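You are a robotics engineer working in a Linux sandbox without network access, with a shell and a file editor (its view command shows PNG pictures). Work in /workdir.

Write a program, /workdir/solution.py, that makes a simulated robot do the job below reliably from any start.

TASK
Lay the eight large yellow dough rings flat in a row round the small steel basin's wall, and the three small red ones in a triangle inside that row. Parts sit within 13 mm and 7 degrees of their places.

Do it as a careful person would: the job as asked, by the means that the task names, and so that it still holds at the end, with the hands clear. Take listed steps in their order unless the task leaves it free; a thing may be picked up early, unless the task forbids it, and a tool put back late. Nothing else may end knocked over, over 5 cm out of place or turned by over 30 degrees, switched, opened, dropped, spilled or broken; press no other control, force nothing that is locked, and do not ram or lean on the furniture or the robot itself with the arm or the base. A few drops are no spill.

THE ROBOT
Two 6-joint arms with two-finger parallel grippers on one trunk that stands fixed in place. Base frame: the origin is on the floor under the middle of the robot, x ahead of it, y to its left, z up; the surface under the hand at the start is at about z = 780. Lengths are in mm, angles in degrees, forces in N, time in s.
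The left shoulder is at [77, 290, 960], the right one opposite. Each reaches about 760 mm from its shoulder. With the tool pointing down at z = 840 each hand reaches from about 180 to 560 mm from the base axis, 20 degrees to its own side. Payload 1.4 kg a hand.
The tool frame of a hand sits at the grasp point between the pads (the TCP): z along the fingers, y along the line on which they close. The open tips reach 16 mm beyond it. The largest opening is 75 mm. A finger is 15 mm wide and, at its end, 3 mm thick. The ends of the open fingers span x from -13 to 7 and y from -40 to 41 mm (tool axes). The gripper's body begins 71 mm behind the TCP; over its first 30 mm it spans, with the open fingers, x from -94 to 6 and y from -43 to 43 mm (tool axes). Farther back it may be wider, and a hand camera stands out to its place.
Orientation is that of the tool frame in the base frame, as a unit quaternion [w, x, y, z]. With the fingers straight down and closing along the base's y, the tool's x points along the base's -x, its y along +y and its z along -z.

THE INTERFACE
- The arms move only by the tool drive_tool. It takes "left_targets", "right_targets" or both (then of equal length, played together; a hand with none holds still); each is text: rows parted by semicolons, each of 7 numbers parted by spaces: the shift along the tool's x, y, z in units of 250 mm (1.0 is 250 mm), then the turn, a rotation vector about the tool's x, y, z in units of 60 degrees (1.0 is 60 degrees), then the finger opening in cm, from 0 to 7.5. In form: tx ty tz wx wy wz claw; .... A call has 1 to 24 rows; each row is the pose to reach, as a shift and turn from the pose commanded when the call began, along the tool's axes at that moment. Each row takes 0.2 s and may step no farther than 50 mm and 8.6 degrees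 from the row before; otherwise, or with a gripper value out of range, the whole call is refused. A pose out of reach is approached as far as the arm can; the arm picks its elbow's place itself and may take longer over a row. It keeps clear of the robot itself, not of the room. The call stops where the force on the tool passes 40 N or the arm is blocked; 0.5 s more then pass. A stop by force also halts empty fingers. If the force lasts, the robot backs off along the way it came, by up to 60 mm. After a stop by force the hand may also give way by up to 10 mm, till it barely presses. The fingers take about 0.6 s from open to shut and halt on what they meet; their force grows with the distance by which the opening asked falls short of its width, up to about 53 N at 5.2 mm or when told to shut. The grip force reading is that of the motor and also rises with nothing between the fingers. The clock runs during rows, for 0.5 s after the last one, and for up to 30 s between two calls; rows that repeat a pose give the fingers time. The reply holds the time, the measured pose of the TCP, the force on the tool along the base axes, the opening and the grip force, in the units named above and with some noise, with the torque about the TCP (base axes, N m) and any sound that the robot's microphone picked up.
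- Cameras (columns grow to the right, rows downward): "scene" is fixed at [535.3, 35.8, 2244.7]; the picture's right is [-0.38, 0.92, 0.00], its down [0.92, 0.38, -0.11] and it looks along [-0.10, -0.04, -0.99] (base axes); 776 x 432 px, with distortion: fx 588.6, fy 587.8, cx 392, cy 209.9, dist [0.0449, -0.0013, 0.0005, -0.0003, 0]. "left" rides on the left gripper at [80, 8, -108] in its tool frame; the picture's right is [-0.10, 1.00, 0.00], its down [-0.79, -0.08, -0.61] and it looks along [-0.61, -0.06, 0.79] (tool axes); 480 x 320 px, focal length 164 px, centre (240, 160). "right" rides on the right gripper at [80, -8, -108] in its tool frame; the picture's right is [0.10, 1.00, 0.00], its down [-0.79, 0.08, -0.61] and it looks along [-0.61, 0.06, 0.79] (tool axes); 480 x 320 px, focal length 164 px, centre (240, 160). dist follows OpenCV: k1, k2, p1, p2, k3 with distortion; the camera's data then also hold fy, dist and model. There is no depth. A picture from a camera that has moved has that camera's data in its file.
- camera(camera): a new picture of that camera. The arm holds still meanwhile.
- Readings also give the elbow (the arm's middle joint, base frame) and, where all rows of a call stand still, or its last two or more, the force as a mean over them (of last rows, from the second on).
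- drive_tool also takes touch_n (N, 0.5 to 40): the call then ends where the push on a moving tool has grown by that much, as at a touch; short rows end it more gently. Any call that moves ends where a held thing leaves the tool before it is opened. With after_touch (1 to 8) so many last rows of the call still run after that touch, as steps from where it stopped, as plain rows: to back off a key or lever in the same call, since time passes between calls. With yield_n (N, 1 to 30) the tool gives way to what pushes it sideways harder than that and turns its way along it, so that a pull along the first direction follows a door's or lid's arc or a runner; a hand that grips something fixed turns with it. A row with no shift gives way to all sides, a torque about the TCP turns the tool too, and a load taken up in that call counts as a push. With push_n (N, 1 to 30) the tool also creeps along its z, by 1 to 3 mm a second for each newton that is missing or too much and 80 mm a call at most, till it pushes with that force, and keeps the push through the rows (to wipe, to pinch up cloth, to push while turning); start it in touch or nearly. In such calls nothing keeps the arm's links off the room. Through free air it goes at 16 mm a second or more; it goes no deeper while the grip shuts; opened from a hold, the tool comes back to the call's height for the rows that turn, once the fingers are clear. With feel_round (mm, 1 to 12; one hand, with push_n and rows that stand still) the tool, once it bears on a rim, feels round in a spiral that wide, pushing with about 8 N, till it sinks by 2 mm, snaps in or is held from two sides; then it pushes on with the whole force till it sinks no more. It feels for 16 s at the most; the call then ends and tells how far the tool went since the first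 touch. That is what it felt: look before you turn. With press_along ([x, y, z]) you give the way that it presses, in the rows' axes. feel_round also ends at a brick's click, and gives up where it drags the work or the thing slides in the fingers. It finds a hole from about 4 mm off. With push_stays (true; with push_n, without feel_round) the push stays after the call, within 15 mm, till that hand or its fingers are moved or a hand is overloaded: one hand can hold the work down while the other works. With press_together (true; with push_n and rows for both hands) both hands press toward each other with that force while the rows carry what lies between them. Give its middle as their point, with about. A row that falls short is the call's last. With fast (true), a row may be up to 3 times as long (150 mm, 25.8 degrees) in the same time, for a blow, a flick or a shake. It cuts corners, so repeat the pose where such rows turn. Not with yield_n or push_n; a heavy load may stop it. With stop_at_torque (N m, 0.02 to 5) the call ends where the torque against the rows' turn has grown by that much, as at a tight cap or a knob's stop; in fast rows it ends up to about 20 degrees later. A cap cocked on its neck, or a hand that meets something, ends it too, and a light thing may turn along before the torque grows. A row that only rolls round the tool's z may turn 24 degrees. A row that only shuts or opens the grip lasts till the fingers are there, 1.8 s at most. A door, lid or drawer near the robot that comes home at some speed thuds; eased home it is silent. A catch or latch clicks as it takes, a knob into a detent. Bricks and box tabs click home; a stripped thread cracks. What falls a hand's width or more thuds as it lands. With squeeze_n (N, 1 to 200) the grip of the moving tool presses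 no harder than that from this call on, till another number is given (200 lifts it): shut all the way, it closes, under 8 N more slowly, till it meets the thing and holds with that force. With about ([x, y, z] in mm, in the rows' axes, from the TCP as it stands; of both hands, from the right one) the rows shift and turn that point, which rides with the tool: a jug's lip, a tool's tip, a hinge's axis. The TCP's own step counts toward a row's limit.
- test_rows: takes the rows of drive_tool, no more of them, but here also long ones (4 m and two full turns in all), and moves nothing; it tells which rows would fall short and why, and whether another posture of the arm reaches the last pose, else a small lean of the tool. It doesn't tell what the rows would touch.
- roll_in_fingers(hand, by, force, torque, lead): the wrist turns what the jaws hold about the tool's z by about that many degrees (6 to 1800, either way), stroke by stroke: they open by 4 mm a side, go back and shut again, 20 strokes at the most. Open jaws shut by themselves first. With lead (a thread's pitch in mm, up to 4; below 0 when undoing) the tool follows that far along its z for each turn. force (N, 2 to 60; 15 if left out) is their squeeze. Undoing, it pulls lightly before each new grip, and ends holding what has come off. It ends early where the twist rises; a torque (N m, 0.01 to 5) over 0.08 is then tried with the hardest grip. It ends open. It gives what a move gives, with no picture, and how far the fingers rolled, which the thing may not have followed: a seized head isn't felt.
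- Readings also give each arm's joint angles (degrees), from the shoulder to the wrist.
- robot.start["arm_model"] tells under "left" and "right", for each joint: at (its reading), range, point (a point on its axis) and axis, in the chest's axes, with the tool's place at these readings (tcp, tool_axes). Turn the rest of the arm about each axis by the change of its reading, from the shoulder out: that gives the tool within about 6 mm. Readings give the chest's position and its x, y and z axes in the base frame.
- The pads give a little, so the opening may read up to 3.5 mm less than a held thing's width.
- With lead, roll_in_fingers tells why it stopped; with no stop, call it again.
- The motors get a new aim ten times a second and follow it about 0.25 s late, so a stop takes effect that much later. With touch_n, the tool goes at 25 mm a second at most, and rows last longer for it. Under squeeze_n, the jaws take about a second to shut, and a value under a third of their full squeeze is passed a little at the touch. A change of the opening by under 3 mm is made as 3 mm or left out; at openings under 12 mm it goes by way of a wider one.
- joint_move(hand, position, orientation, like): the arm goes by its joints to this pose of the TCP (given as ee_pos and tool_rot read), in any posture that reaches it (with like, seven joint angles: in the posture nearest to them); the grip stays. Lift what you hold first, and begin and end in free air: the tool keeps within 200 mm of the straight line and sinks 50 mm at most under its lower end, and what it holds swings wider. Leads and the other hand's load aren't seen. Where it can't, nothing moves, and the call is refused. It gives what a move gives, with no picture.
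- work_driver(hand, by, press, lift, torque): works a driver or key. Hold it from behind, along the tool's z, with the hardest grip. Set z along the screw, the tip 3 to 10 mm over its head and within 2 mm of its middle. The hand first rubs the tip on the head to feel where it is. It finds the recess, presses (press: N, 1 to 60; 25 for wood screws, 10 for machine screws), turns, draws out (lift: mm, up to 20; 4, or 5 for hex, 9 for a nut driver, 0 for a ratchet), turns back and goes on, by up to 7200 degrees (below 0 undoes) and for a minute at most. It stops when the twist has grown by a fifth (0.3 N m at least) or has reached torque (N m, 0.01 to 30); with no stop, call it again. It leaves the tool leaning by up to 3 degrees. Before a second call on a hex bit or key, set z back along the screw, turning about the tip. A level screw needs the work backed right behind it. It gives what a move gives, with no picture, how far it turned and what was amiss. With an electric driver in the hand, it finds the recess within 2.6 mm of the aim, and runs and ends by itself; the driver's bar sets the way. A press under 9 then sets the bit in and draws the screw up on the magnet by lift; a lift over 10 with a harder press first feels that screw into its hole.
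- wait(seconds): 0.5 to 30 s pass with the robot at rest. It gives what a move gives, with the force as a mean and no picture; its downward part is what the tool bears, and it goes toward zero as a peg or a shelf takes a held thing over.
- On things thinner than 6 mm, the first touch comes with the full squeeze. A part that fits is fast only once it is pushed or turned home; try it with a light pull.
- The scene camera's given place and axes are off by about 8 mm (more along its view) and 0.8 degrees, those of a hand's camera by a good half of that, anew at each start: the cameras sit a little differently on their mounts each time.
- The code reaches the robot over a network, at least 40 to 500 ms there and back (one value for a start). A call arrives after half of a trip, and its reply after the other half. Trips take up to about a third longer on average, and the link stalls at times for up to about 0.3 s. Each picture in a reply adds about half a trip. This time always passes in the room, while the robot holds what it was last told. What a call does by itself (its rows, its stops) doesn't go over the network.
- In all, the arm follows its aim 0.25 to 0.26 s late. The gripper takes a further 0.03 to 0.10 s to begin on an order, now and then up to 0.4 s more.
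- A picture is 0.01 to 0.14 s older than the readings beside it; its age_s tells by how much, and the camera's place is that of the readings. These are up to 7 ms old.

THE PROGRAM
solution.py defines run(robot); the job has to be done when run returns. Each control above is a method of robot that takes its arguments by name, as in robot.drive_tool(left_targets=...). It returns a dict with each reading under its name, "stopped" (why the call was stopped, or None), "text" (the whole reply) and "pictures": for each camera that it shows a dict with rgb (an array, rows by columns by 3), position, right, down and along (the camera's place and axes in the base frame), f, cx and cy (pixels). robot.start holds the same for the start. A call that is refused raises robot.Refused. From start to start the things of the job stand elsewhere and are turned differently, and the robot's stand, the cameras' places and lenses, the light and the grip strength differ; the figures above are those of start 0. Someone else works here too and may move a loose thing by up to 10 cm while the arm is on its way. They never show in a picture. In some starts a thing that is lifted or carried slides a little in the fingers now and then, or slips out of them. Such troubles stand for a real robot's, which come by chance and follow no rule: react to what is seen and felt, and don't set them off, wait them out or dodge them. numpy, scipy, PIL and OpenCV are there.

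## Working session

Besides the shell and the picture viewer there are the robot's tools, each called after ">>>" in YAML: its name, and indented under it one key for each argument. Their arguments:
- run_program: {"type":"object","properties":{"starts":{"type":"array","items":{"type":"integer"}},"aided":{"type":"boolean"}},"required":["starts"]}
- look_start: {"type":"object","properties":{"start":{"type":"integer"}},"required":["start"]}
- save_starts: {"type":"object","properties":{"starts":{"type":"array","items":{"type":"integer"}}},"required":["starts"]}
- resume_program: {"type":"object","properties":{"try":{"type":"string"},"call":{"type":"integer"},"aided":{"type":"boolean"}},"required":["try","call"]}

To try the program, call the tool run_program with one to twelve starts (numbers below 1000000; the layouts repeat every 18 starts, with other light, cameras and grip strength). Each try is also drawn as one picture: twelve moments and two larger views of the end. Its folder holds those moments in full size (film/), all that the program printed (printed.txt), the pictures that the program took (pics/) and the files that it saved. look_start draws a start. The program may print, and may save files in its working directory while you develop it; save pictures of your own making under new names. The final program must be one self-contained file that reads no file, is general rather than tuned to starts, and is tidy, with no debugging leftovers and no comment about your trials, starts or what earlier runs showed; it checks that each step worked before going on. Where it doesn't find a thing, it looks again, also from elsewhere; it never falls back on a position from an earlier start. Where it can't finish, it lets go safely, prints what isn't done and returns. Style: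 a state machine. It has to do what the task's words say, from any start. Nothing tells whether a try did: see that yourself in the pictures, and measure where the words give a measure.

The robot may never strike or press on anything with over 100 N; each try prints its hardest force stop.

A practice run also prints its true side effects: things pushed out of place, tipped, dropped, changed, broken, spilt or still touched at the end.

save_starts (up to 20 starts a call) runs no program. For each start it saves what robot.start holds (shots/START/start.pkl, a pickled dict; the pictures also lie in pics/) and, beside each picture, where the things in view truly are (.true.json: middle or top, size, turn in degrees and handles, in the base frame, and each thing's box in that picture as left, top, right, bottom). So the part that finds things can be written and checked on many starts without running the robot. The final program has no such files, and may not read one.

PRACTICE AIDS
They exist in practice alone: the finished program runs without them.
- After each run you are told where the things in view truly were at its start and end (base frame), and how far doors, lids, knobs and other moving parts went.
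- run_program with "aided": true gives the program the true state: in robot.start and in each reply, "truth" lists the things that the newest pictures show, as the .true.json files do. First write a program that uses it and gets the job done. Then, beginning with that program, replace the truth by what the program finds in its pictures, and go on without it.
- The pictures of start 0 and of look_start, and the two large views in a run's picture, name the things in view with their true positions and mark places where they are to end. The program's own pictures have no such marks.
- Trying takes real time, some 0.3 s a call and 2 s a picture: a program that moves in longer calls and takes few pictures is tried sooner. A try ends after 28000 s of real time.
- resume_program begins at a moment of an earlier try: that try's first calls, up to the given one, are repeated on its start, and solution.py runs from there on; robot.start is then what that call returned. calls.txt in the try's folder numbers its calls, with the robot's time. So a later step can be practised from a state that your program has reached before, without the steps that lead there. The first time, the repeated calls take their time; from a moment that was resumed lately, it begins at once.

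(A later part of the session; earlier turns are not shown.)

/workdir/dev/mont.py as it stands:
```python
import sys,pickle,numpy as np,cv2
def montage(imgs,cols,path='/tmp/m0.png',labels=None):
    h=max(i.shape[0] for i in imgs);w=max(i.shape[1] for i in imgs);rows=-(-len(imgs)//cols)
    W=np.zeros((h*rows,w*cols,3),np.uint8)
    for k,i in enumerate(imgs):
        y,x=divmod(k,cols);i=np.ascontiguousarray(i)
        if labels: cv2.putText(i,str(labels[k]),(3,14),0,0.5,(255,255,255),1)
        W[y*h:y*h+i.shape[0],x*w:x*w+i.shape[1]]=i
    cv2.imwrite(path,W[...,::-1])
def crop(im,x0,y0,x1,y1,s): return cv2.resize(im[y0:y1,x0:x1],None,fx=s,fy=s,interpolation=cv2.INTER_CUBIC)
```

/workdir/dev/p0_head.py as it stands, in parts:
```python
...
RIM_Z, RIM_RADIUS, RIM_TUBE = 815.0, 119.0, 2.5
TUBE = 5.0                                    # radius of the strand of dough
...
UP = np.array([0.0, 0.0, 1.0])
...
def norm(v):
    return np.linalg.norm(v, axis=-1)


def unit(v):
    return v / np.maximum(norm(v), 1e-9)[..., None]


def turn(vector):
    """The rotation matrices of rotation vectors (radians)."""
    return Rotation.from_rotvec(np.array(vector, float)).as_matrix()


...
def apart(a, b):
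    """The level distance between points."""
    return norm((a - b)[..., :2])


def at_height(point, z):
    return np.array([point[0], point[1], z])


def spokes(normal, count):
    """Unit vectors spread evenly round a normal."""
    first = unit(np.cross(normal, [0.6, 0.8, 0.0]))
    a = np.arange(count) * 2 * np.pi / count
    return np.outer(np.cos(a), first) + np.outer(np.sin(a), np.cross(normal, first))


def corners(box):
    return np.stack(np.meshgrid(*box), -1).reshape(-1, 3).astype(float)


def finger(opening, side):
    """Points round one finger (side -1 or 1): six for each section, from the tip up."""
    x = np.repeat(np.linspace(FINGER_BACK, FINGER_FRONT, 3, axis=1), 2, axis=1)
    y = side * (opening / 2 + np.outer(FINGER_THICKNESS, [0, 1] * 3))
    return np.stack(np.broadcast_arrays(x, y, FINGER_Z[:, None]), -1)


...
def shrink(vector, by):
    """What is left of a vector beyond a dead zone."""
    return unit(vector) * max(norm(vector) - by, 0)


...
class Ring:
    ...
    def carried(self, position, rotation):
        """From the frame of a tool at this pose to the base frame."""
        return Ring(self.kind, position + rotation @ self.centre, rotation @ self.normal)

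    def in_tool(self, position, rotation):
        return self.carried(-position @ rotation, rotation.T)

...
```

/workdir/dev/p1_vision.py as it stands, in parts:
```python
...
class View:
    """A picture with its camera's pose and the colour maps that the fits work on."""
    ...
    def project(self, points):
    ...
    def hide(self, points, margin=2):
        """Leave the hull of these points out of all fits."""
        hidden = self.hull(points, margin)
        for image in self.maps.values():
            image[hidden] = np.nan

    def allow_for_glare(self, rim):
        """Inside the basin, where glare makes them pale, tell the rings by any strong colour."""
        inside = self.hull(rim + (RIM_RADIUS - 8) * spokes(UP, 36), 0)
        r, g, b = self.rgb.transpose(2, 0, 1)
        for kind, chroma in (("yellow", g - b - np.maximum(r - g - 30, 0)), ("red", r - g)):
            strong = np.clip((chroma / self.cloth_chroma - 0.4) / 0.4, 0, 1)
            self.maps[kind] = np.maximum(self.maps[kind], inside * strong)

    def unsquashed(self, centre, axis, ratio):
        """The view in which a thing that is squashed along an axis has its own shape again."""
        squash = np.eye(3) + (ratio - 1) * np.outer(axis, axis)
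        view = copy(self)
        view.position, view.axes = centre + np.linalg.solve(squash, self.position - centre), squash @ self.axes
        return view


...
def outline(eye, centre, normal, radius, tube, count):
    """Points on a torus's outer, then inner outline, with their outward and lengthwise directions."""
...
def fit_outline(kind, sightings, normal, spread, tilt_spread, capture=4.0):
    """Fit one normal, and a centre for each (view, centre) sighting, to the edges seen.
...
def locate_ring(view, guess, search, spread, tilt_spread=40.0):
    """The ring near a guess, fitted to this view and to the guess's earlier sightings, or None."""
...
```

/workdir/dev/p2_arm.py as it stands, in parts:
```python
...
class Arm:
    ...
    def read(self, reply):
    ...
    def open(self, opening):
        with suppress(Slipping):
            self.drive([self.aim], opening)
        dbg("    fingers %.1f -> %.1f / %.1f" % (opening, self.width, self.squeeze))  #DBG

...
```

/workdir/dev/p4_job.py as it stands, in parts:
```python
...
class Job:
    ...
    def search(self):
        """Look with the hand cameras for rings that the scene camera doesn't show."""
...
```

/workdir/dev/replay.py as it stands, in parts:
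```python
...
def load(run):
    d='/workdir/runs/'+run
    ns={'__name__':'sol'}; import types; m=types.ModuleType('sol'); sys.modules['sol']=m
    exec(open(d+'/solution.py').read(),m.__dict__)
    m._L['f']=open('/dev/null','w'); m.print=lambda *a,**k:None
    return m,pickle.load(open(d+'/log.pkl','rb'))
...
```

```bash
cd /workdir/runs; f() { grep -v "fingers\|near\|in basin" 042_start$1/dbg.txt | sed 's/phase {[^}]*}//; s/  */ /g; s/TRUE.*//' | cut -c1-165; }; echo S17; f 17 | grep -B24 -A16 -m1 "passed its limit"; echo S2;  f 2 | grep -B22 -m1 "basin moved 57"
```

```text
S17
== SURVEY t=570 call=293
 table [ 403.5 -257.2] 11 placed 4 basin err [-0.2 0.9] 
== DECIDE t=578 call=296
 transfer right yellow [211.3 79.8 785. ] tilt 0 -> [ 371.2 -324.8 789. ] cost 4.5 slant -5 wrist [ 1.6 -5.9 -82. ] tries 2
== APPROACH t=578 call=296
 hover d [ 1.4 -3.3 0.6] tilt 2 dir -11 q 0.60 guess tilt 0 dir 0 true d [-0.1 -1. 0. ] tilt 0
== GRASP t=594 call=301
 low 26 miss [ 0.8 -0.2 1.8] NONE guess tilt 0 dir 0 true d [-0.1 -1. 0. ] tilt 0
 low 13 miss [-0.2 -0.2 -0. ] NONE guess tilt 0 dir 0 true d [-0.1 -1. 0. ] tilt 0
== SURVEY t=602 call=307
 table [ 403.5 -257.2] 11 placed 4 basin err [-0.2 0.9] 
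== DECIDE t=610 call=310
 transfer right yellow [283. 220.2 797. ] tilt 0 -> [ 371.2 -324.9 789. ] cost 5.5 slant -25 wrist [-23.1 -1. 5.5] tries 1
== APPROACH t=610 call=310
 hover d [ 0.6 5.5 -2.8] tilt 1 dir 140 q 0.88 guess tilt 0 dir 0 true d [0.3 0.3 0. ] tilt 0
== GRASP t=625 call=315
 low 26 miss [0.1 1.1 1.7] d [ 0.5 0.5 -0. ] tilt 1 dir 124 q 0.77 guess tilt 0 dir 0 true d [0.3 0.3 0. ] tilt 0
 low 13 miss [-1. 0.5 -0.7] d [-0.3 0.9 -0.2] tilt 1 dir 102 q 0.72 guess tilt 0 dir 0 true d [0.3 0.3 0. ] tilt 0
 STOPPED drive_tool stopped in row 9 (right hand): the force on the tool changed by as much as was asked; the 
 stop at 2.7
 down [-1.7 0. -2.2] True bend 18
 held [-1. 0. 13.3] [-25. 0.] -> d [ 3.6 -0. -2.1] [0.4 0.9] q 0.74 sq 0.8 w 50.4 exp tilt 10 true d [-29.6 0.3 -27.3] tilt 2
== CARRY t=640 call=326
 drop wrist [-13.6 11.9 44.7] closing vs radial 62 back vs inward 28 ring tilt 5 clear wall 8.7 rings 7.5
 STOPPED drive_tool stopped in row 15 (right hand): the force on the tool passed its limit at 40 N (the readin
== RECOVER t=644 call=327
 held [-1. 0. 13.3] [-25. 0.] -> d [ 0.3 -0.3 -3.2] [15.8 4.5] q 0.73 sq 0.8 w 50.4 exp tilt 5 true d [43.9 8.3 6.5] tilt 9
== CARRY t=647 call=329
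 drop wrist [-23.2 -1. 5.6] closing vs radial 52 back vs inward 142 ring tilt 11 clear wall 315.6 rings 29.7
 held [-1. 0. 13.3] [-25. 0.] -> d [-0.3 0.1 -2.8] [17.9 3.2] q 0.81 sq 0.7 w 50.3 exp tilt 2 true d [-36.9 0.7 -30. ] tilt 23
 target [0. 0. 0.] gap 30.8
== LAY t=651 call=331
 low 26 miss [-1.4 11.6 24.7]
 held [-1. 0. 13.3] [-25. 0.] -> d [-3.6 -0.8 0.5] [16.3 -3. ] q 0.62 sq 0.7 w 50.4 exp tilt 1 true d [ 1.4 -4.3 -3.9] tilt 19
 target [0. 0. 0.] gap 30.8
 STOPPED drive_tool stopped in row 8 (right hand): the force on the tool passed its limit at 40 N (the reading
== RECOVER t=655 call=334
 held [-1. 0. 13.3] [-25. 0.] -> d [-0.7 -0.6 -3.9] [9.1 4.4] q 0.72 sq 1.1 w 50.4 exp tilt 3 true d [ 4.6 -1.9 -4.6] tilt 6
== CARRY t=658 call=336
 drop wrist [-33. 3.5 12.2] closing vs radial 61 back vs inward 151 ring tilt 14 clear wall 328.7 rings 11.8
 held [-1. 0. 13.3] [-25. 0.] -> d [-4. -1.2 1.5] [ 6.5 -0.5] q 0.57 sq 0.4 w 50.4 exp tilt 14 true d [39.5 23.8 78.4] tilt 0
S2
 low 26 miss [ 1.7 -2. -0.8] d [-1.2 -1.3 1.3] tilt 1 dir -103 q 0.79 guess tilt 0 dir 0 true d [0.5 0.3 0. ] tilt 0
 low 13 miss [-2.5 2. -2.3] d [-1.8 -2.7 1.2] tilt 1 dir -105 q 0.74 guess tilt 0 dir 0 true d [0.5 0.3 0. ] tilt 0
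 down [-2. -2.7 0.8] True bend 25
 held [-1. -0. 14.5] [-40. 0.] -> d [ 4.5 -0.4 -2.4] [-2. -0.9] q 0.74 sq 1.9 w 50.2 exp tilt 2 true d [12.9 2.3 -7.9] tilt 0
== CARRY t=555 call=300
 drop wrist [-38.6 19. 22.7] closing vs radial -69 back vs inward 159 ring tilt 5 clear wall 11.9 rings 7.0
 held [-1. -0. 14.5] [-40. 0.] -> d [ 2.1 -4.6 -0.2] [-5.8 -2.5] q 0.54 sq 1.0 w 50.2 exp tilt 2 true d [ 10.2 6.3 -11.7] tilt 2
 rim [ 1.3 -4.5 -1.4]
 target [0.5 1. 0. ] gap 0.7
== LAY t=561 call=302
 low 26 miss [-3.7 -2.5 -4.1]
 held [-1. -0. 14.5] [-40. 0.] -> d [ 2.8 1.8 -0.2] [-2. -1.1] q 0.67 sq 1.3 w 50.2 exp tilt 3 true d [ 11.1 0.1 -11.3] tilt 2
 rim [-1.5 1.9 -1.2]
 target [0.5 1. 0. ] gap 0.7
 low 13 miss [-2.2 -0.5 -1.9]
 held [-1. -0. 14.5] [-40. 0.] -> d [ 0.8 -0.4 2. ] [-1.1 -2.7] q 0.66 sq 0.6 w 50.2 exp tilt 3 true d [ 11.7 1.4 -11.7] tilt 2
 rim [ -1.1 -13.4 4.3]
 target [0.5 1. 0. ] gap 0.7
 STOPPED drive_tool stopped in row 4 (right hand): the force on the tool changed by as much as was asked; the 
 stop at 3.6
 laid [-3. 4.5 3.6] True bend 12
== SURVEY t=571 call=310
 LAYERR yellow basin [ 51.2 35.7 -51.2] tilt 0 basin moved 57.9
```

```bash
cd /workdir/dev; python - <<'E'
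import pickle,numpy as np,re
st,log=pickle.load(open('/workdir/runs/042_start17/log.pkl','rb'))
for i in range(311,336):
    n,k,r=log[i]
    if n=='camera': continue
    rows=k.get('right_targets','').split(';'); m=re.search(r'out of reach[^\n]*',r['text'])
    print(i,len(rows),np.round(np.array(rows[-1].split(),float)*[250,250,250,60,60,60,10]),r['right_ee_pos'],np.round(r['right_joint angles']),r['right_wrist_force'],(r['stopped'] or '')[:17],m.group(0)[42:] if m else '')
print(r['left_ee_pos'],r['left_joint angles'])
E
sleep 420; cat /tmp/ex1.txt /tmp/ex2.txt
```

```text
311 24 [ 340.  252.   -0.    0.    1. -107.   69.] [292.1, -160.4, 1004.1] [31. 10.  0. 88. 82. 90. -2.] [3.1, 1.3, 1.5]  
312 24 [-213.  295.  161.   -2.  -22.  -39.   69.] [299.3, 204.2, 861.3] [65. 63.  0. 35. 59. 91. -6.] [-3.0, -4.6, 0.1]  
313 2 [ 0.  0.  0.  0.  0.  0. 69.] [301.4, 208.6, 868.4] [65. 63.  0. 34. 59. 91. -6.] [0.1, -0.5, 1.3]  
315 7 [ 6. 18. 33. -0. -0.  0. 69.] [294.4, 216.2, 830.2] [66. 66.  0. 37. 54. 91. -5.] [0.3, 0.5, 1.2]  
317 6 [  6. -13.  12.   0.   1.   1.  69.] [299.0, 214.6, 820.0] [66. 67.  0. 38. 53. 91. -5.] [0.9, 0.5, 1.6]  
319 3 [-1. -0. -1.  0. -0.  0. 69.] [299.2, 214.6, 818.7] [66. 68.  0. 37. 53. 91. -5.] [-1.9, -1.0, 1.2]  
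320 10 [ 7.  1. 17. -0.  0. -0. 69.] [299.2, 216.3, 808.5] [66. 68.  0. 38. 51. 91. -5.] [0.4, 1.3, 0.4] stopped in row 9  
321 1 [ 0.  0.  0.  0.  0.  0. 56.] [299.2, 216.1, 808.5] [66. 68.  0. 39. 51. 91. -5.] [1.1, 2.8, 1.6]  
322 1 [ 0.  0.  0.  0.  0.  0. 54.] [299.4, 216.0, 808.5] [66. 68.  0. 39. 51. 91. -5.] [0.7, 2.3, 0.6]  
323 1 [ 0.  0.  0.  0.  0.  0. 51.] [299.4, 215.9, 808.5] [66. 68.  0. 39. 51. 91. -5.] [1.0, 2.4, 0.5]  
324 6 [ 12.   1. -22.  -1.   6.  -0.  50.] [290.6, 196.5, 814.7] [66. 76.  0. 19. 69. 91. -6.] [1.1, 2.3, -0.1]  
326 24 [ 442. -248. -155.    9.   -2.   28.   50.] [430.0, -71.5, 842.8] [ 31.  34.   0.  92.  37.  82. -23.] [-2.1, -0.7, 0.5] stopped in row 15 
328 5 [-13.  -1. -32.   0.  -1.  -0.  50.] [429.4, -71.4, 852.8] [ 31.  34.   0.  89.  40.  82. -23.] [0.1, -0.3, -2.4]  
329 16 [-134.  275.   75.   -2.   -2.  -15.   50.] [293.5, 211.8, 840.9] [66. 72.  0. 22. 66. 91. -5.] [0.0, 2.0, -0.3]  
331 8 [-24. -19. -46.   1.  -4.  -0.  50.] [298.4, 221.9, 862.7] [66. 72.  0. 19. 65. 91. -5.] [-0.8, -1.1, -0.6]   can: row 1 (row 1: the arm can't take that pose from this posture; short by 13.0 mm and 1.0 degrees)
333 8 [48.  9. 85. -1.  6. -0. 50.] [293.1, 216.1, 811.6] [66. 72.  0. 29. 58. 91. -5.] [-2.2, -4.4, -0.6] stopped in row 8  
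335 7 [ 21.   1. -20.  -1.   7.  -0.  50.] [286.6, 198.3, 827.5] [66. 76.  0. 17. 71. 91. -5.] [-0.2, 0.0, 0.4]  
[128.2, 557.2, 1003.6] [-75.0, 9.2, 0.0, 89.4, 82.2, 90.4, 0.6]
042_start12 127 721 721 90s
042_start1 211 856 856 163s
042_start3 131 552 552 36s
042_start4 190 839 839 80s
042_start6 107 494 494 35s
042_start8 220 895 895 65s
042_start2 231 927 927 71s
042_start10 118 482 482 34s
042_start13 130 509 509 42s
042_start15 100 407 407 31s
042_start16 120 473 473 36s
042_start17 187 805 805 67s
```

```bash
cd /workdir/runs; f() { grep -v "fingers\|near\|in basin\|STOPPED" 042_start$1/dbg.txt | sed 's/phase {[^}]*}//; s/  */ /g; s/TRUE.*//; s/guess.*true/true/' | cut -c1-150; }; echo S17; f 17 | grep " table" | awk '{print $2,$3,$4}' | uniq | tr '\n' ' '; echo; f 17 | grep -B6 -A1 "^ down" | grep -B7 "SURVEY" | grep "transfer\|low\|down" | head -20; echo S4; f 4 | grep -B3 -A3 -m2 "hover NONE"; f 4 | grep -B16 -m1 "LAYERR red.*tilt 22"; echo S1;  f 1 | grep -B3 -A3 -m2 "hover NONE"
```

```text
S17
[ 362. -152.2] [ 361.9 -152.3] [ 362. -152.2] [ 362. -152.3] [ 362. -152.2] [ 362.4 -152.1] [ 403.5 -257.2] [ 403.3 -264.9] [ 403. -265.2] [ 401.3 -259.6] [ 401.3 -259.5] [ 401.3 -259.6] [ 401.3 -259.5] [ 401.3 -259.6] 
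 low 26 miss [ 8.6 -7.9 -28.4] d [-0.2 0.1 -1.5] tilt 27 dir -177 q 0.81 true d [0.4 0.5 0.4] tilt 25
 low 13 miss [ 11.9 -9.3 -40.8] d [ 0.2 -0.2 -0.4] tilt 27 dir -177 q 0.82 true d [0.4 0.5 0.4] tilt 25
 down [ 23.2 -32.5 -115.2] True bend 35
 low 26 miss [ 3.2 0. -14.8] d [ 0.2 0.2 -0.7] tilt 26 dir -178 q 0.77 true d [0.5 0.5 0.3] tilt 25
 low 13 miss [ 3.6 0. -27.3] d [ 0.2 -0.3 -0.4] tilt 26 dir -178 q 0.76 true d [0.5 0.5 0.3] tilt 25
 down [ 13.5 5.7 -70. ] True bend 53
 transfer right yellow [211.2 79.8 785. ] tilt 0 -> [ 333.6 -292.5 789. ] cost 7.4 slant -10 wrist [ 3.4 8.9 104.9] tries 3
 low 26 miss [-0.6 0.5 -1.9] d [ 0.9 0.4 -0.2] tilt 7 dir 115 q 0.67 true d [-0. -1. 0.] tilt 0
 low 13 miss [ -6.1 0.9 -14. ] d [-2.6 0.8 -0.1] tilt 7 dir 113 q 0.62 true d [-0. -1. 0.] tilt 0
 down [-20.4 1.6 -52.1] True bend 64
 low 26 miss [ -0.5 -0.2 -24.7] NONE true d [-0.1 -1. 0. ] tilt 0
 low 13 miss [ -1.1 0.5 -36.1] d [ 1.8 -0.5 1.4] tilt 6 dir 147 q 0.55 true d [-0.1 -1. 0. ] tilt 0
 down [ -6.5 -3. -86.7] True bend 52
 transfer right red [ 283.7 -364.9 792.8] tilt 35 -> [ 388.5 -237.5 789. ] cost 1.0 slant 10 wrist [-19.2 14.3 9.6] tries 1
 low 26 miss [0. 0.2 0.2] d [ 3.9 1. -1.7] tilt 35 dir 154 q 0.77 true d [-0.9 0.1 -1.3] tilt 30
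 low 13 miss [1.9 2.3 0.4] d [ 1.6 -0.7 -0.7] tilt 29 dir 168 q 0.73 true d [-0.9 0.1 -1.3] tilt 30
 down [ 4.2 2.4 -9.9] True bend 23
 transfer right red [ 283.6 -365.1 794.5] tilt 44 -> [ 388.5 -237.5 789. ] cost 1.9 slant 20 wrist [-22.8 1.9 -11.2] tries 2
 low 26 miss [ 1.7 0.4 -0.7] d [ 7.1 -0.8 -4.7] tilt 54 dir 155 q 0.79 true d [-0.8 0.3 -3. ] tilt 30
 low 13 miss [2.4 0.1 0.9] d [ 6.6 -3. -4.4] tilt 53 dir 152 q 0.72 true d [-0.8 0.3 -3. ] tilt 30
S4
== APPROACH t=435 call=242
 hover d [-0.5 7.4 -3.9] tilt 21 dir 63 q 0.92 true d [-0.6 -1.2 -0.6] tilt 19
 transfer left yellow [400. 369.4 792.8] tilt 21 -> [394.6 -58.1 789. ] cost 0.5 slant -15 wrist [ 2.5 -6.2 40.9] tries 1
 hover NONE true d [ 9.2 83.9 -7.8] tilt 0
== SURVEY t=448 call=248
 table [ 394.6 -133.1] 11 placed 4 basin err [ 0.9 -1.3] 
== DECIDE t=453 call=251
--
== DECIDE t=999 call=568
 transfer right red [ 396.3 -150. 789. ] tilt 0 -> [ 381.8 -155.5 789. ] cost 1.6 slant -15 wrist [-17.7 0.9 2.7] tries 1
== APPROACH t=999 call=568
 hover NONE true d [0.5 0.2 5. ] tilt 22
right seen 9 rim [ 397.4 -132.2 812.3] pairs 9 tips [2, 3] mount [-2. 1.9 0.7] offsets [ 0.7 1.3 -0.4 1.8 0.9 2.9] [15.6 6.1 4.1]
 hover d [ 3.6 -0.1 1.2] tilt 22 dir 142 q 0.51 true d [0.5 0.2 5. ] tilt 22
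 transfer right red [ 396.3 -150. 794.2] tilt 22 -> [ 381.8 -155.5 789. ] cost 1.8 slant -10 wrist [-15.9 -12.8 54. ] tries 2
== CARRY t=946 call=544
 drop wrist [-10.3 7.4 43.1] closing vs radial -84 back vs inward 6 ring tilt 3 clear wall 59.6 rings 8.5
 held [-0.9 0. 11.8] [-20.9 -1.1] -> d [-5.7 0. 1.1] [16.2 1.5] q 0.73 sq 0.6 w 34.9 exp tilt 11 true d [-2.8 2.5 -0.6] tilt 2
 rim [ 1.4 3. -2. ]
 target [0. 0. 0.] gap 4.5
== LAY t=950 call=546
 low 26 miss [ 0.3 -0.5 -0.6]
 held [-0.9 0. 11.8] [-20.9 -1.1] -> d [ 3.9 13.9 -1.8] [-34. -15.5] q 0.75 sq 1.0 w 34.9 exp tilt 11 true d [-5.2 1.9 -0.5] tilt 2
 rim [ 0.7 1.2 -2. ]
 target [0. 0. 0.] gap 4.5
 low 13 miss [ 0.8 -0.9 -0.6]
 held [-0.9 0. 11.8] [-20.9 -1.1] -> d [ 7.6 5. -2.4] [-40. 3.4] q 0.50 sq 1.0 w 34.9 exp tilt 9 true d [-5.5 1.7 0.8] tilt 5
 rim [ 0.7 0.7 -0.9]
 target [0. 0. 0.] gap 4.5
 laid [ 0.1 0.7 -2.7] False bend 60
== SURVEY t=964 call=555
 LAYERR red basin [-12. -11.3 -3. ] tilt 22 basin moved 0.0
S1
== DECIDE t=704 call=409
 transfer right yellow [ 520.2 -180.2 789. ] tilt 0 -> [ 483.9 -100.7 789. ] cost 7.3 slant 15 wrist [ -5.7 16.1 -113.2] tries 2
== APPROACH t=704 call=409
 hover NONE true d [12.8 55.5 0. ] tilt 0
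right seen 2 rim [531.7 -51.7 810.8] pairs 3 tips [2, 2] mount [-1.1 1.9 3.6] offsets [ 0.2 0. -0.4 0.1 2. 0.9] [-26.4 -5.3 -1.9]
 hover NONE true d [12.8 55.5 0. ] tilt 0
== SURVEY t=722 call=416
 table [536.9 -47.7] 10 placed 5 basin err [0.2 0.4] 
== DECIDE t=731 call=420
```

```bash
cd /workdir/dev; cat > rec.py <<'E'
from mont import *
import glob
exec(''.join(open(f).read() for f in ('p0_head.py','p1_vision.py','p2_arm.py','p3_plan.py')))
np.set_printoptions(precision=1,suppress=True,linewidth=190)
def dbg(*a): pass
dbg_held=dbg
def looks(runs,pred=lambda l:True):
    for run in runs:
        rec=pickle.load(open('/tmp/rec_%s.pkl'%run,'rb')); st,log=pickle.load(open('/workdir/runs/%s/log.pkl'%run,'rb'))
        k,c=rec['off']
        for l in rec['looks']:
            if not pred(l): continue
            r=log[l['call']][2]; T=r.get('truth'); T=T.get('things',T) if isinstance(T,dict) else T
            def off(p): z=k*complex(p[0],p[1])+c; return np.array([z.real,z.imag,p[2]])
            l.update(run=run,pic=r['pictures'][l['side']],truth=[(x['name'],np.array(x['centre']),off(x['centre']),x.get('tilt'),x) for x in T or [] if 'centre' in x and ('dough ring' in x['name'] or 'small steel basin' in x['name'])],squeeze=log[l['call']-1][2].get(l['side']+'_gripper_force'),start=st)
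            l['R']=l['axes']@l['mount_axes'].T; l['p']=l['position']-l['R']@l['mount']
            yield l
def view_of(l,hide=True):
    v=View(l['pic']); v.position,v.axes=l['position'].copy(),l['axes'].copy(); w=l['width']
    parts=[corners(((-30,9),np.array([-1,1])*max(48,w/2+28),(-100,-66)))]
    for side in (-1,1): parts+=[finger(w,side)[:11],finger(w,side)[10:]]
    if hide:
        for part in parts: v.hide(l['p']+part@l['R'].T)
    return v
def draw(im,v,pts,col,S,o=(0,0)):
    for p in v.project(pts):
        if np.isfinite(p).all() and abs(p).max()<5000: cv2.circle(im,(int((p[0]+.5-o[0])*S),int((p[1]+.5-o[1])*S)),1,col,-1)
RUNS=sorted(f[9:-4] for f in glob.glob('/tmp/rec_*.pkl'))
E
cat > t_held.py <<'E'
from rec import *
ims=[];lab=[];n=0
for l in looks(RUNS,lambda l:l['held']):
    v=view_of(l); kind,c,nn=l['held']; g=Ring(kind,c,nn).carried(l['p'],l['R']); n+=1
    if apart(v.position,l['basin'])<260: v.allow_for_glare(l['basin'])
    u=v.unsquashed(g.centre,l['R'][:,1],l['width']/(g.width+0.6))
    s=locate_ring(u,g,7.5,(4,4,2),10.0)
    bad=s is None or abs(s.in_tool(l['p'],l['R']).centre[1])>3.5
    if bad:
        o=np.round(v.project(g.centre)).astype(int)-(45,38); im=crop(l['pic']['rgb'],o[0],o[1],o[0]+90,o[1]+76,2)
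        if s: draw(im,u,outline(u.position,s.centre,s.normal,s.radius,TUBE,20)[0],(0,200,255),2,o)
        ims.append(im); lab.append('%s:%d %s'%(l['run'][9:],l['call'],l['squeeze']))
print(n,len(ims)); montage(ims[:48],8,labels=lab)
E
python t_held.py
```

```text
729 49
```

View /tmp/m0.png

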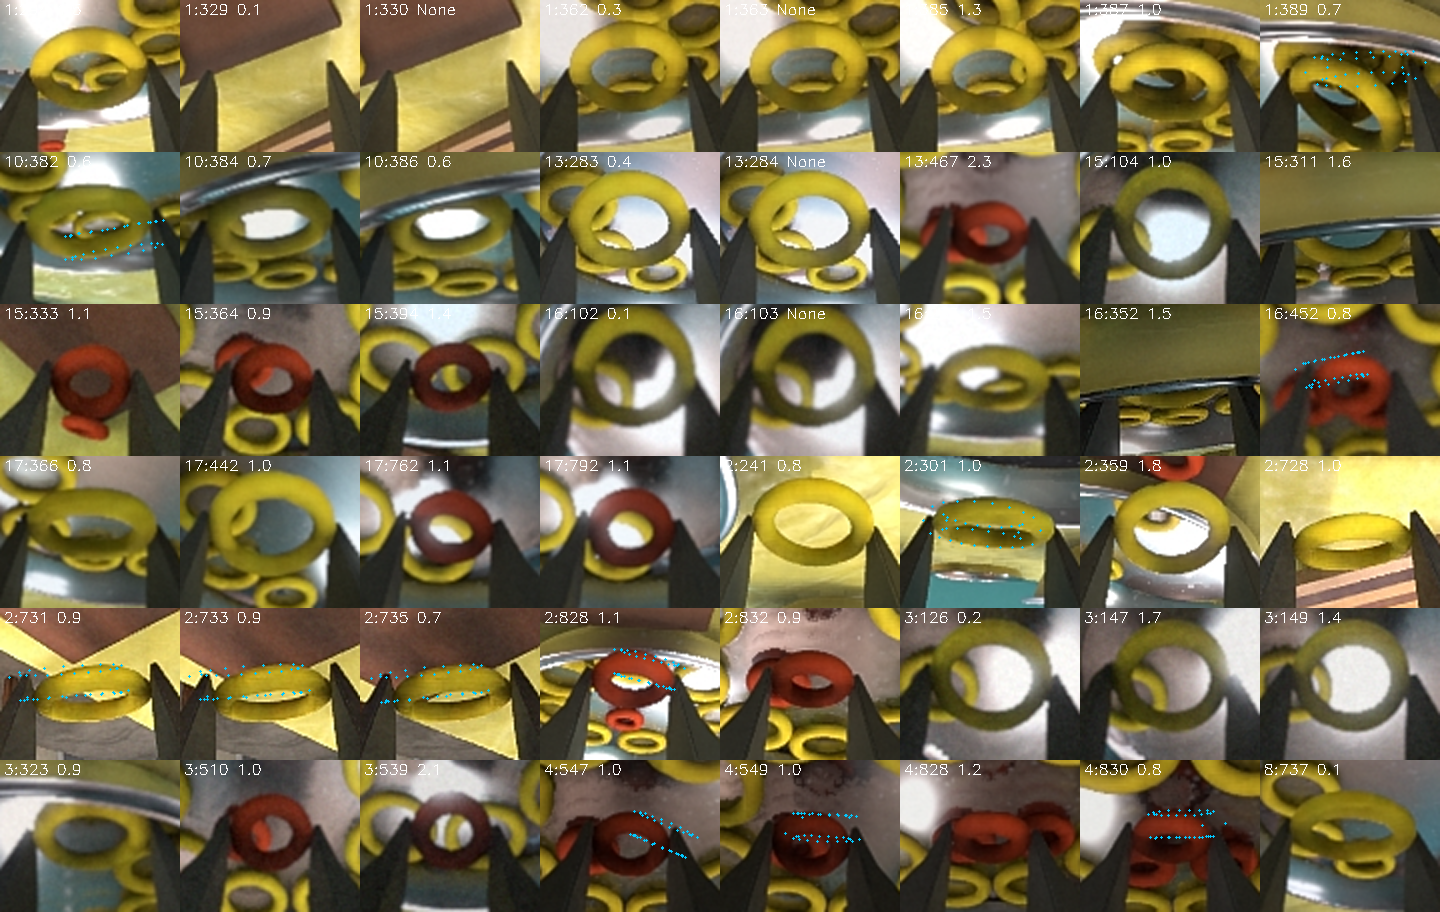

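```bash
cd /workdir/dev; cat > t_rim2.py <<'E'
from rec import *
S=[]
for l in looks(RUNS,lambda l:l['held'] and 'line_up' in l['state'] and apart(l['place'],l['basin'])<119):
    v=view_of(l); kind,c,nn=l['held']; g=Ring(kind,c,nn).carried(l['p'],l['R'])
    B=[t for t in l['truth'] if 'basin' in t[0]]; H=[t for t in l['truth'] if kind in t[0] and t[1][2]>797.5]
    if not B or not H: continue
    H=min(H,key=lambda t:norm(t[2]-g.centre)); b=at_height(B[0][2],RIM_Z)
    if apart(b,l['basin'])>3: continue
    v.allow_for_glare(l['basin']); u=v.unsquashed(g.centre,l['R'][:,1],l['width']/(g.width+0.6))
    s=locate_ring(u,g,7.5,(4,4,2),10.0)
    if s is None or s.quality<0.65 or abs(s.in_tool(l['p'],l['R']).centre[1])>3: continue
    ray=unit(s.centre-v.position); al=ray*((s.centre-g.centre)@ray); held=s.centre-al+shrink(al,2)
    v=view_of(l); v.hide(g.centre+(g.width/2+2)*spokes(g.normal,16),4); v.maps={'steel':v.maps['steel']}; del v.rgb,v.yellowness,v.redness
    S.append(dict(run=l['run'],call=l['call'],side=l['side'],v=v,basin=l['basin'],held=held,held0=s.centre,true=H[2]-b,R=l['R'],p=l['p']))
pickle.dump([{**s,'v':s['v'].__dict__} for s in S],open('/tmp/rimset.pkl','wb')); print(len(S))
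E
python t_rim2.py; cat > t_rim3.py <<'E'
from rec import *
S=pickle.load(open('/tmp/rimset.pkl','rb'))
for s in S: v=View.__new__(View); v.__dict__=s['v']; s['v']=v
for ts,sp in ((0.7,(6,6,3)),(0.1,(6,6,3)),(2,(6,6,3)),(5,(10,10,10))):
    E=[]
    for s in S:
        c,n,q,seen=fit_outline('steel',[(s['v'],s['basin'])],UP,sp,ts,10.0)
        rel=turn(np.cross(n,UP))@(s['held']-c[0]); f=unit(at_height(s['v'].axes[:,2],0)); F=np.array([f,np.cross(UP,f),UP])
        E.append([*(F@(rel-s['true'])),*np.degrees(F[:2]@n),q[0],seen[0]])
    E=np.array(E); ok=E[:,5]>0.45
    print(ts,sp,ok.sum(),'rms',np.sqrt((E[ok,:5]**2).mean(0)),'mean',E[ok,:5].mean(0),'p95',np.percentile(abs(E[ok,:3]),95,axis=0))
    if ts in(0.7,5):
        for run in RUNS:
            for side in('left','right'):
                k=ok&np.array([s['run']==run and s['side']==side for s in S])
                if k.sum()>3: print('   ',run[4:],side[0],k.sum(),'mean',E[k].mean(0),'sd',E[k,:5].std(0))
E
python t_rim3.py
```

```text
314
0.7 (6, 6, 3) 307 rms [5.  3.4 1.7 0.8 0.7] mean [ 2.7 -1.2 -0.1  0.4 -0. ] p95 [10.6  7.2  3. ]
    start1 l 11 mean [-0.3  0.1  0.6  0.1  0.5  0.8  0.6] sd [0.6 0.6 0.6 0.1 0.4]
    start1 r 19 mean [0.4 0.3 0.5 0.3 0.  0.8 0.5] sd [3.3 2.1 0.9 0.5 0.3]
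    start10 r 26 mean [ 0.8 -0.3  0.5  0.4 -0.   0.8  0.5] sd [1.6 1.5 1.  0.6 0.5]
    start12 r 12 mean [ 9.6 -4.  -2.2  0.3  0.1  0.9  0.4] sd [1.4 1.1 0.8 0.1 0.1]
    start13 l 25 mean [0.1 1.2 0.3 0.1 0.3 0.8 0.5] sd [2.9 1.5 1.6 0.7 0.6]
    start13 r 4 mean [ 0.7 -0.   1.2  0.7  0.2  0.8  0.6] sd [1.3 0.9 0.5 0.4 0.3]
    start15 r 17 mean [-0.4 -0.1  1.2  0.2 -0.6  0.8  0.5] sd [1.2 1.3 1.2 0.6 0.8]
    start16 l 6 mean [-0.3 -0.3 -0.   0.8  1.1  0.8  0.7] sd [1.  0.6 0.5 0.4 0.2]
    start16 r 9 mean [ 0.8 -0.4  0.7  0.1 -0.2  0.7  0.5] sd [0.9 1.7 0.9 0.3 0.2]
    start17 r 16 mean [ 1.6 -0.   1.5  0.5 -0.4  0.8  0.5] sd [1.7 1.2 1.6 0.8 0.8]
    start2 r 45 mean [ 6.2 -2.  -1.1  0.6  0.1  0.9  0.4] sd [5.2 3.1 1.2 0.6 0.6]
    start3 l 4 mean [-1.  -0.5  1.6  0.9  0.7  0.8  0.6] sd [0.5 0.2 0.5 0.4 0.2]
    start3 r 17 mean [ 2.8 -1.3  0.2  0.6 -0.4  0.9  0.4] sd [3.1 1.9 1.9 0.9 0.5]
    start4 r 13 mean [ 1.4  0.3  0.2  0.3 -0.1  0.9  0.5] sd [1.4 2.6 1.5 0.6 0.8]
    start6 l 15 mean [-0.4 -0.   1.3  0.2  0.3  0.9  0.6] sd [1.1 0.6 0.7 0.6 0.3]
    start6 r 6 mean [-0.3  0.5  1.2  0.2  0.2  0.9  0.5] sd [0.7 0.3 1.1 0.3 0.3]
    start8 r 52 mean [ 6.2 -4.4 -1.6  0.6 -0.3  0.7  0.4] sd [3.4 4.9 1.7 0.5 0.6]
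0.1 (6, 6, 3) 288 rms [7.  4.  2.  0.  0.1] mean [ 3.9 -1.2 -0.3  0.   0. ] p95 [13.6  7.8  4. ]
2 (6, 6, 3) 306 rms [3.9 3.9 1.5 1.2 1. ] mean [ 1.8 -1.2  0.1  0.7 -0. ] p95 [8.3 8.1 2.8]
5 (10, 10, 10) 306 rms [4.6 6.3 2.  1.6 1.5] mean [ 1.1 -1.1  0.3  0.8 -0.1] p95 [ 9.3 10.7  4.2]
    start1 l 11 mean [ 0.2 -0.3  0.1  0.2  0.7  0.8  0.6] sd [1.6 2.2 1.2 0.3 0.8]
    start1 r 19 mean [ 1.4 -1.3  0.1  0.3  0.3  0.8  0.5] sd [4.8 6.1 1.6 1.1 1.1]
    start10 r 26 mean [-0.5  0.2  1.2  0.7 -0.3  0.8  0.5] sd [2.3 2.7 1.2 1.2 1.6]
    start12 r 13 mean [ 8.1 -4.2 -1.6  0.6  0.1  0.9  0.4] sd [3.1 1.4 1.2 0.6 0.4]
    start13 l 25 mean [ 1.1  2.5  0.1 -0.2 -0.2  0.8  0.5] sd [3.7 3.2 2.6 1.3 1.5]
    start13 r 4 mean [0.5 0.1 1.3 0.8 0.2 0.8 0.6] sd [1.2 1.  0.6 0.4 0.4]
    start15 r 17 mean [-0.8  0.1  1.2  0.4 -0.8  0.8  0.5] sd [3.  6.5 2.9 1.6 2.2]
    start16 l 6 mean [-0.5 -0.3  0.   1.   1.2  0.8  0.7] sd [1.2 0.6 0.5 0.5 0.2]
    start16 r 9 mean [ 0.3  1.7  0.7  0.3 -1.   0.8  0.5] sd [4.  4.7 2.7 1.5 1.7]
    start17 r 16 mean [ 1.3 -2.2  1.   1.   0.2  0.9  0.5] sd [1.9 3.3 1.8 1.6 2.1]
    start2 r 44 mean [ 4.8 -1.8 -0.7  0.9  0.1  0.9  0.4] sd [4.9 4.5 1.5 0.9 0.8]
    start3 l 4 mean [-1.2 -0.5  1.7  1.1  0.7  0.8  0.7] sd [0.6 0.3 0.5 0.6 0.2]
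    start3 r 17 mean [ 0.9 -0.   1.1  1.  -0.8  0.9  0.4] sd [2.9 2.6 1.9 1.4 1.4]
    start4 r 13 mean [ 0.6 -0.3  0.7  0.5  0.1  0.9  0.5] sd [3.2 3.  2.3 1.1 2. ]
    start6 l 15 mean [-0.4 -0.6  1.4  0.1  0.4  0.9  0.6] sd [1.3 1.3 0.8 0.9 0.5]
    start6 r 6 mean [-0.8  0.4  1.2  0.4  0.3  0.9  0.5] sd [1.1 0.4 1.1 0.5 0.3]
    start8 r 51 mean [-0.9 -4.2 -0.4  2.  -0.7  0.8  0.4] sd [ 5.7 11.7  2.2  1.8  1.8]
```

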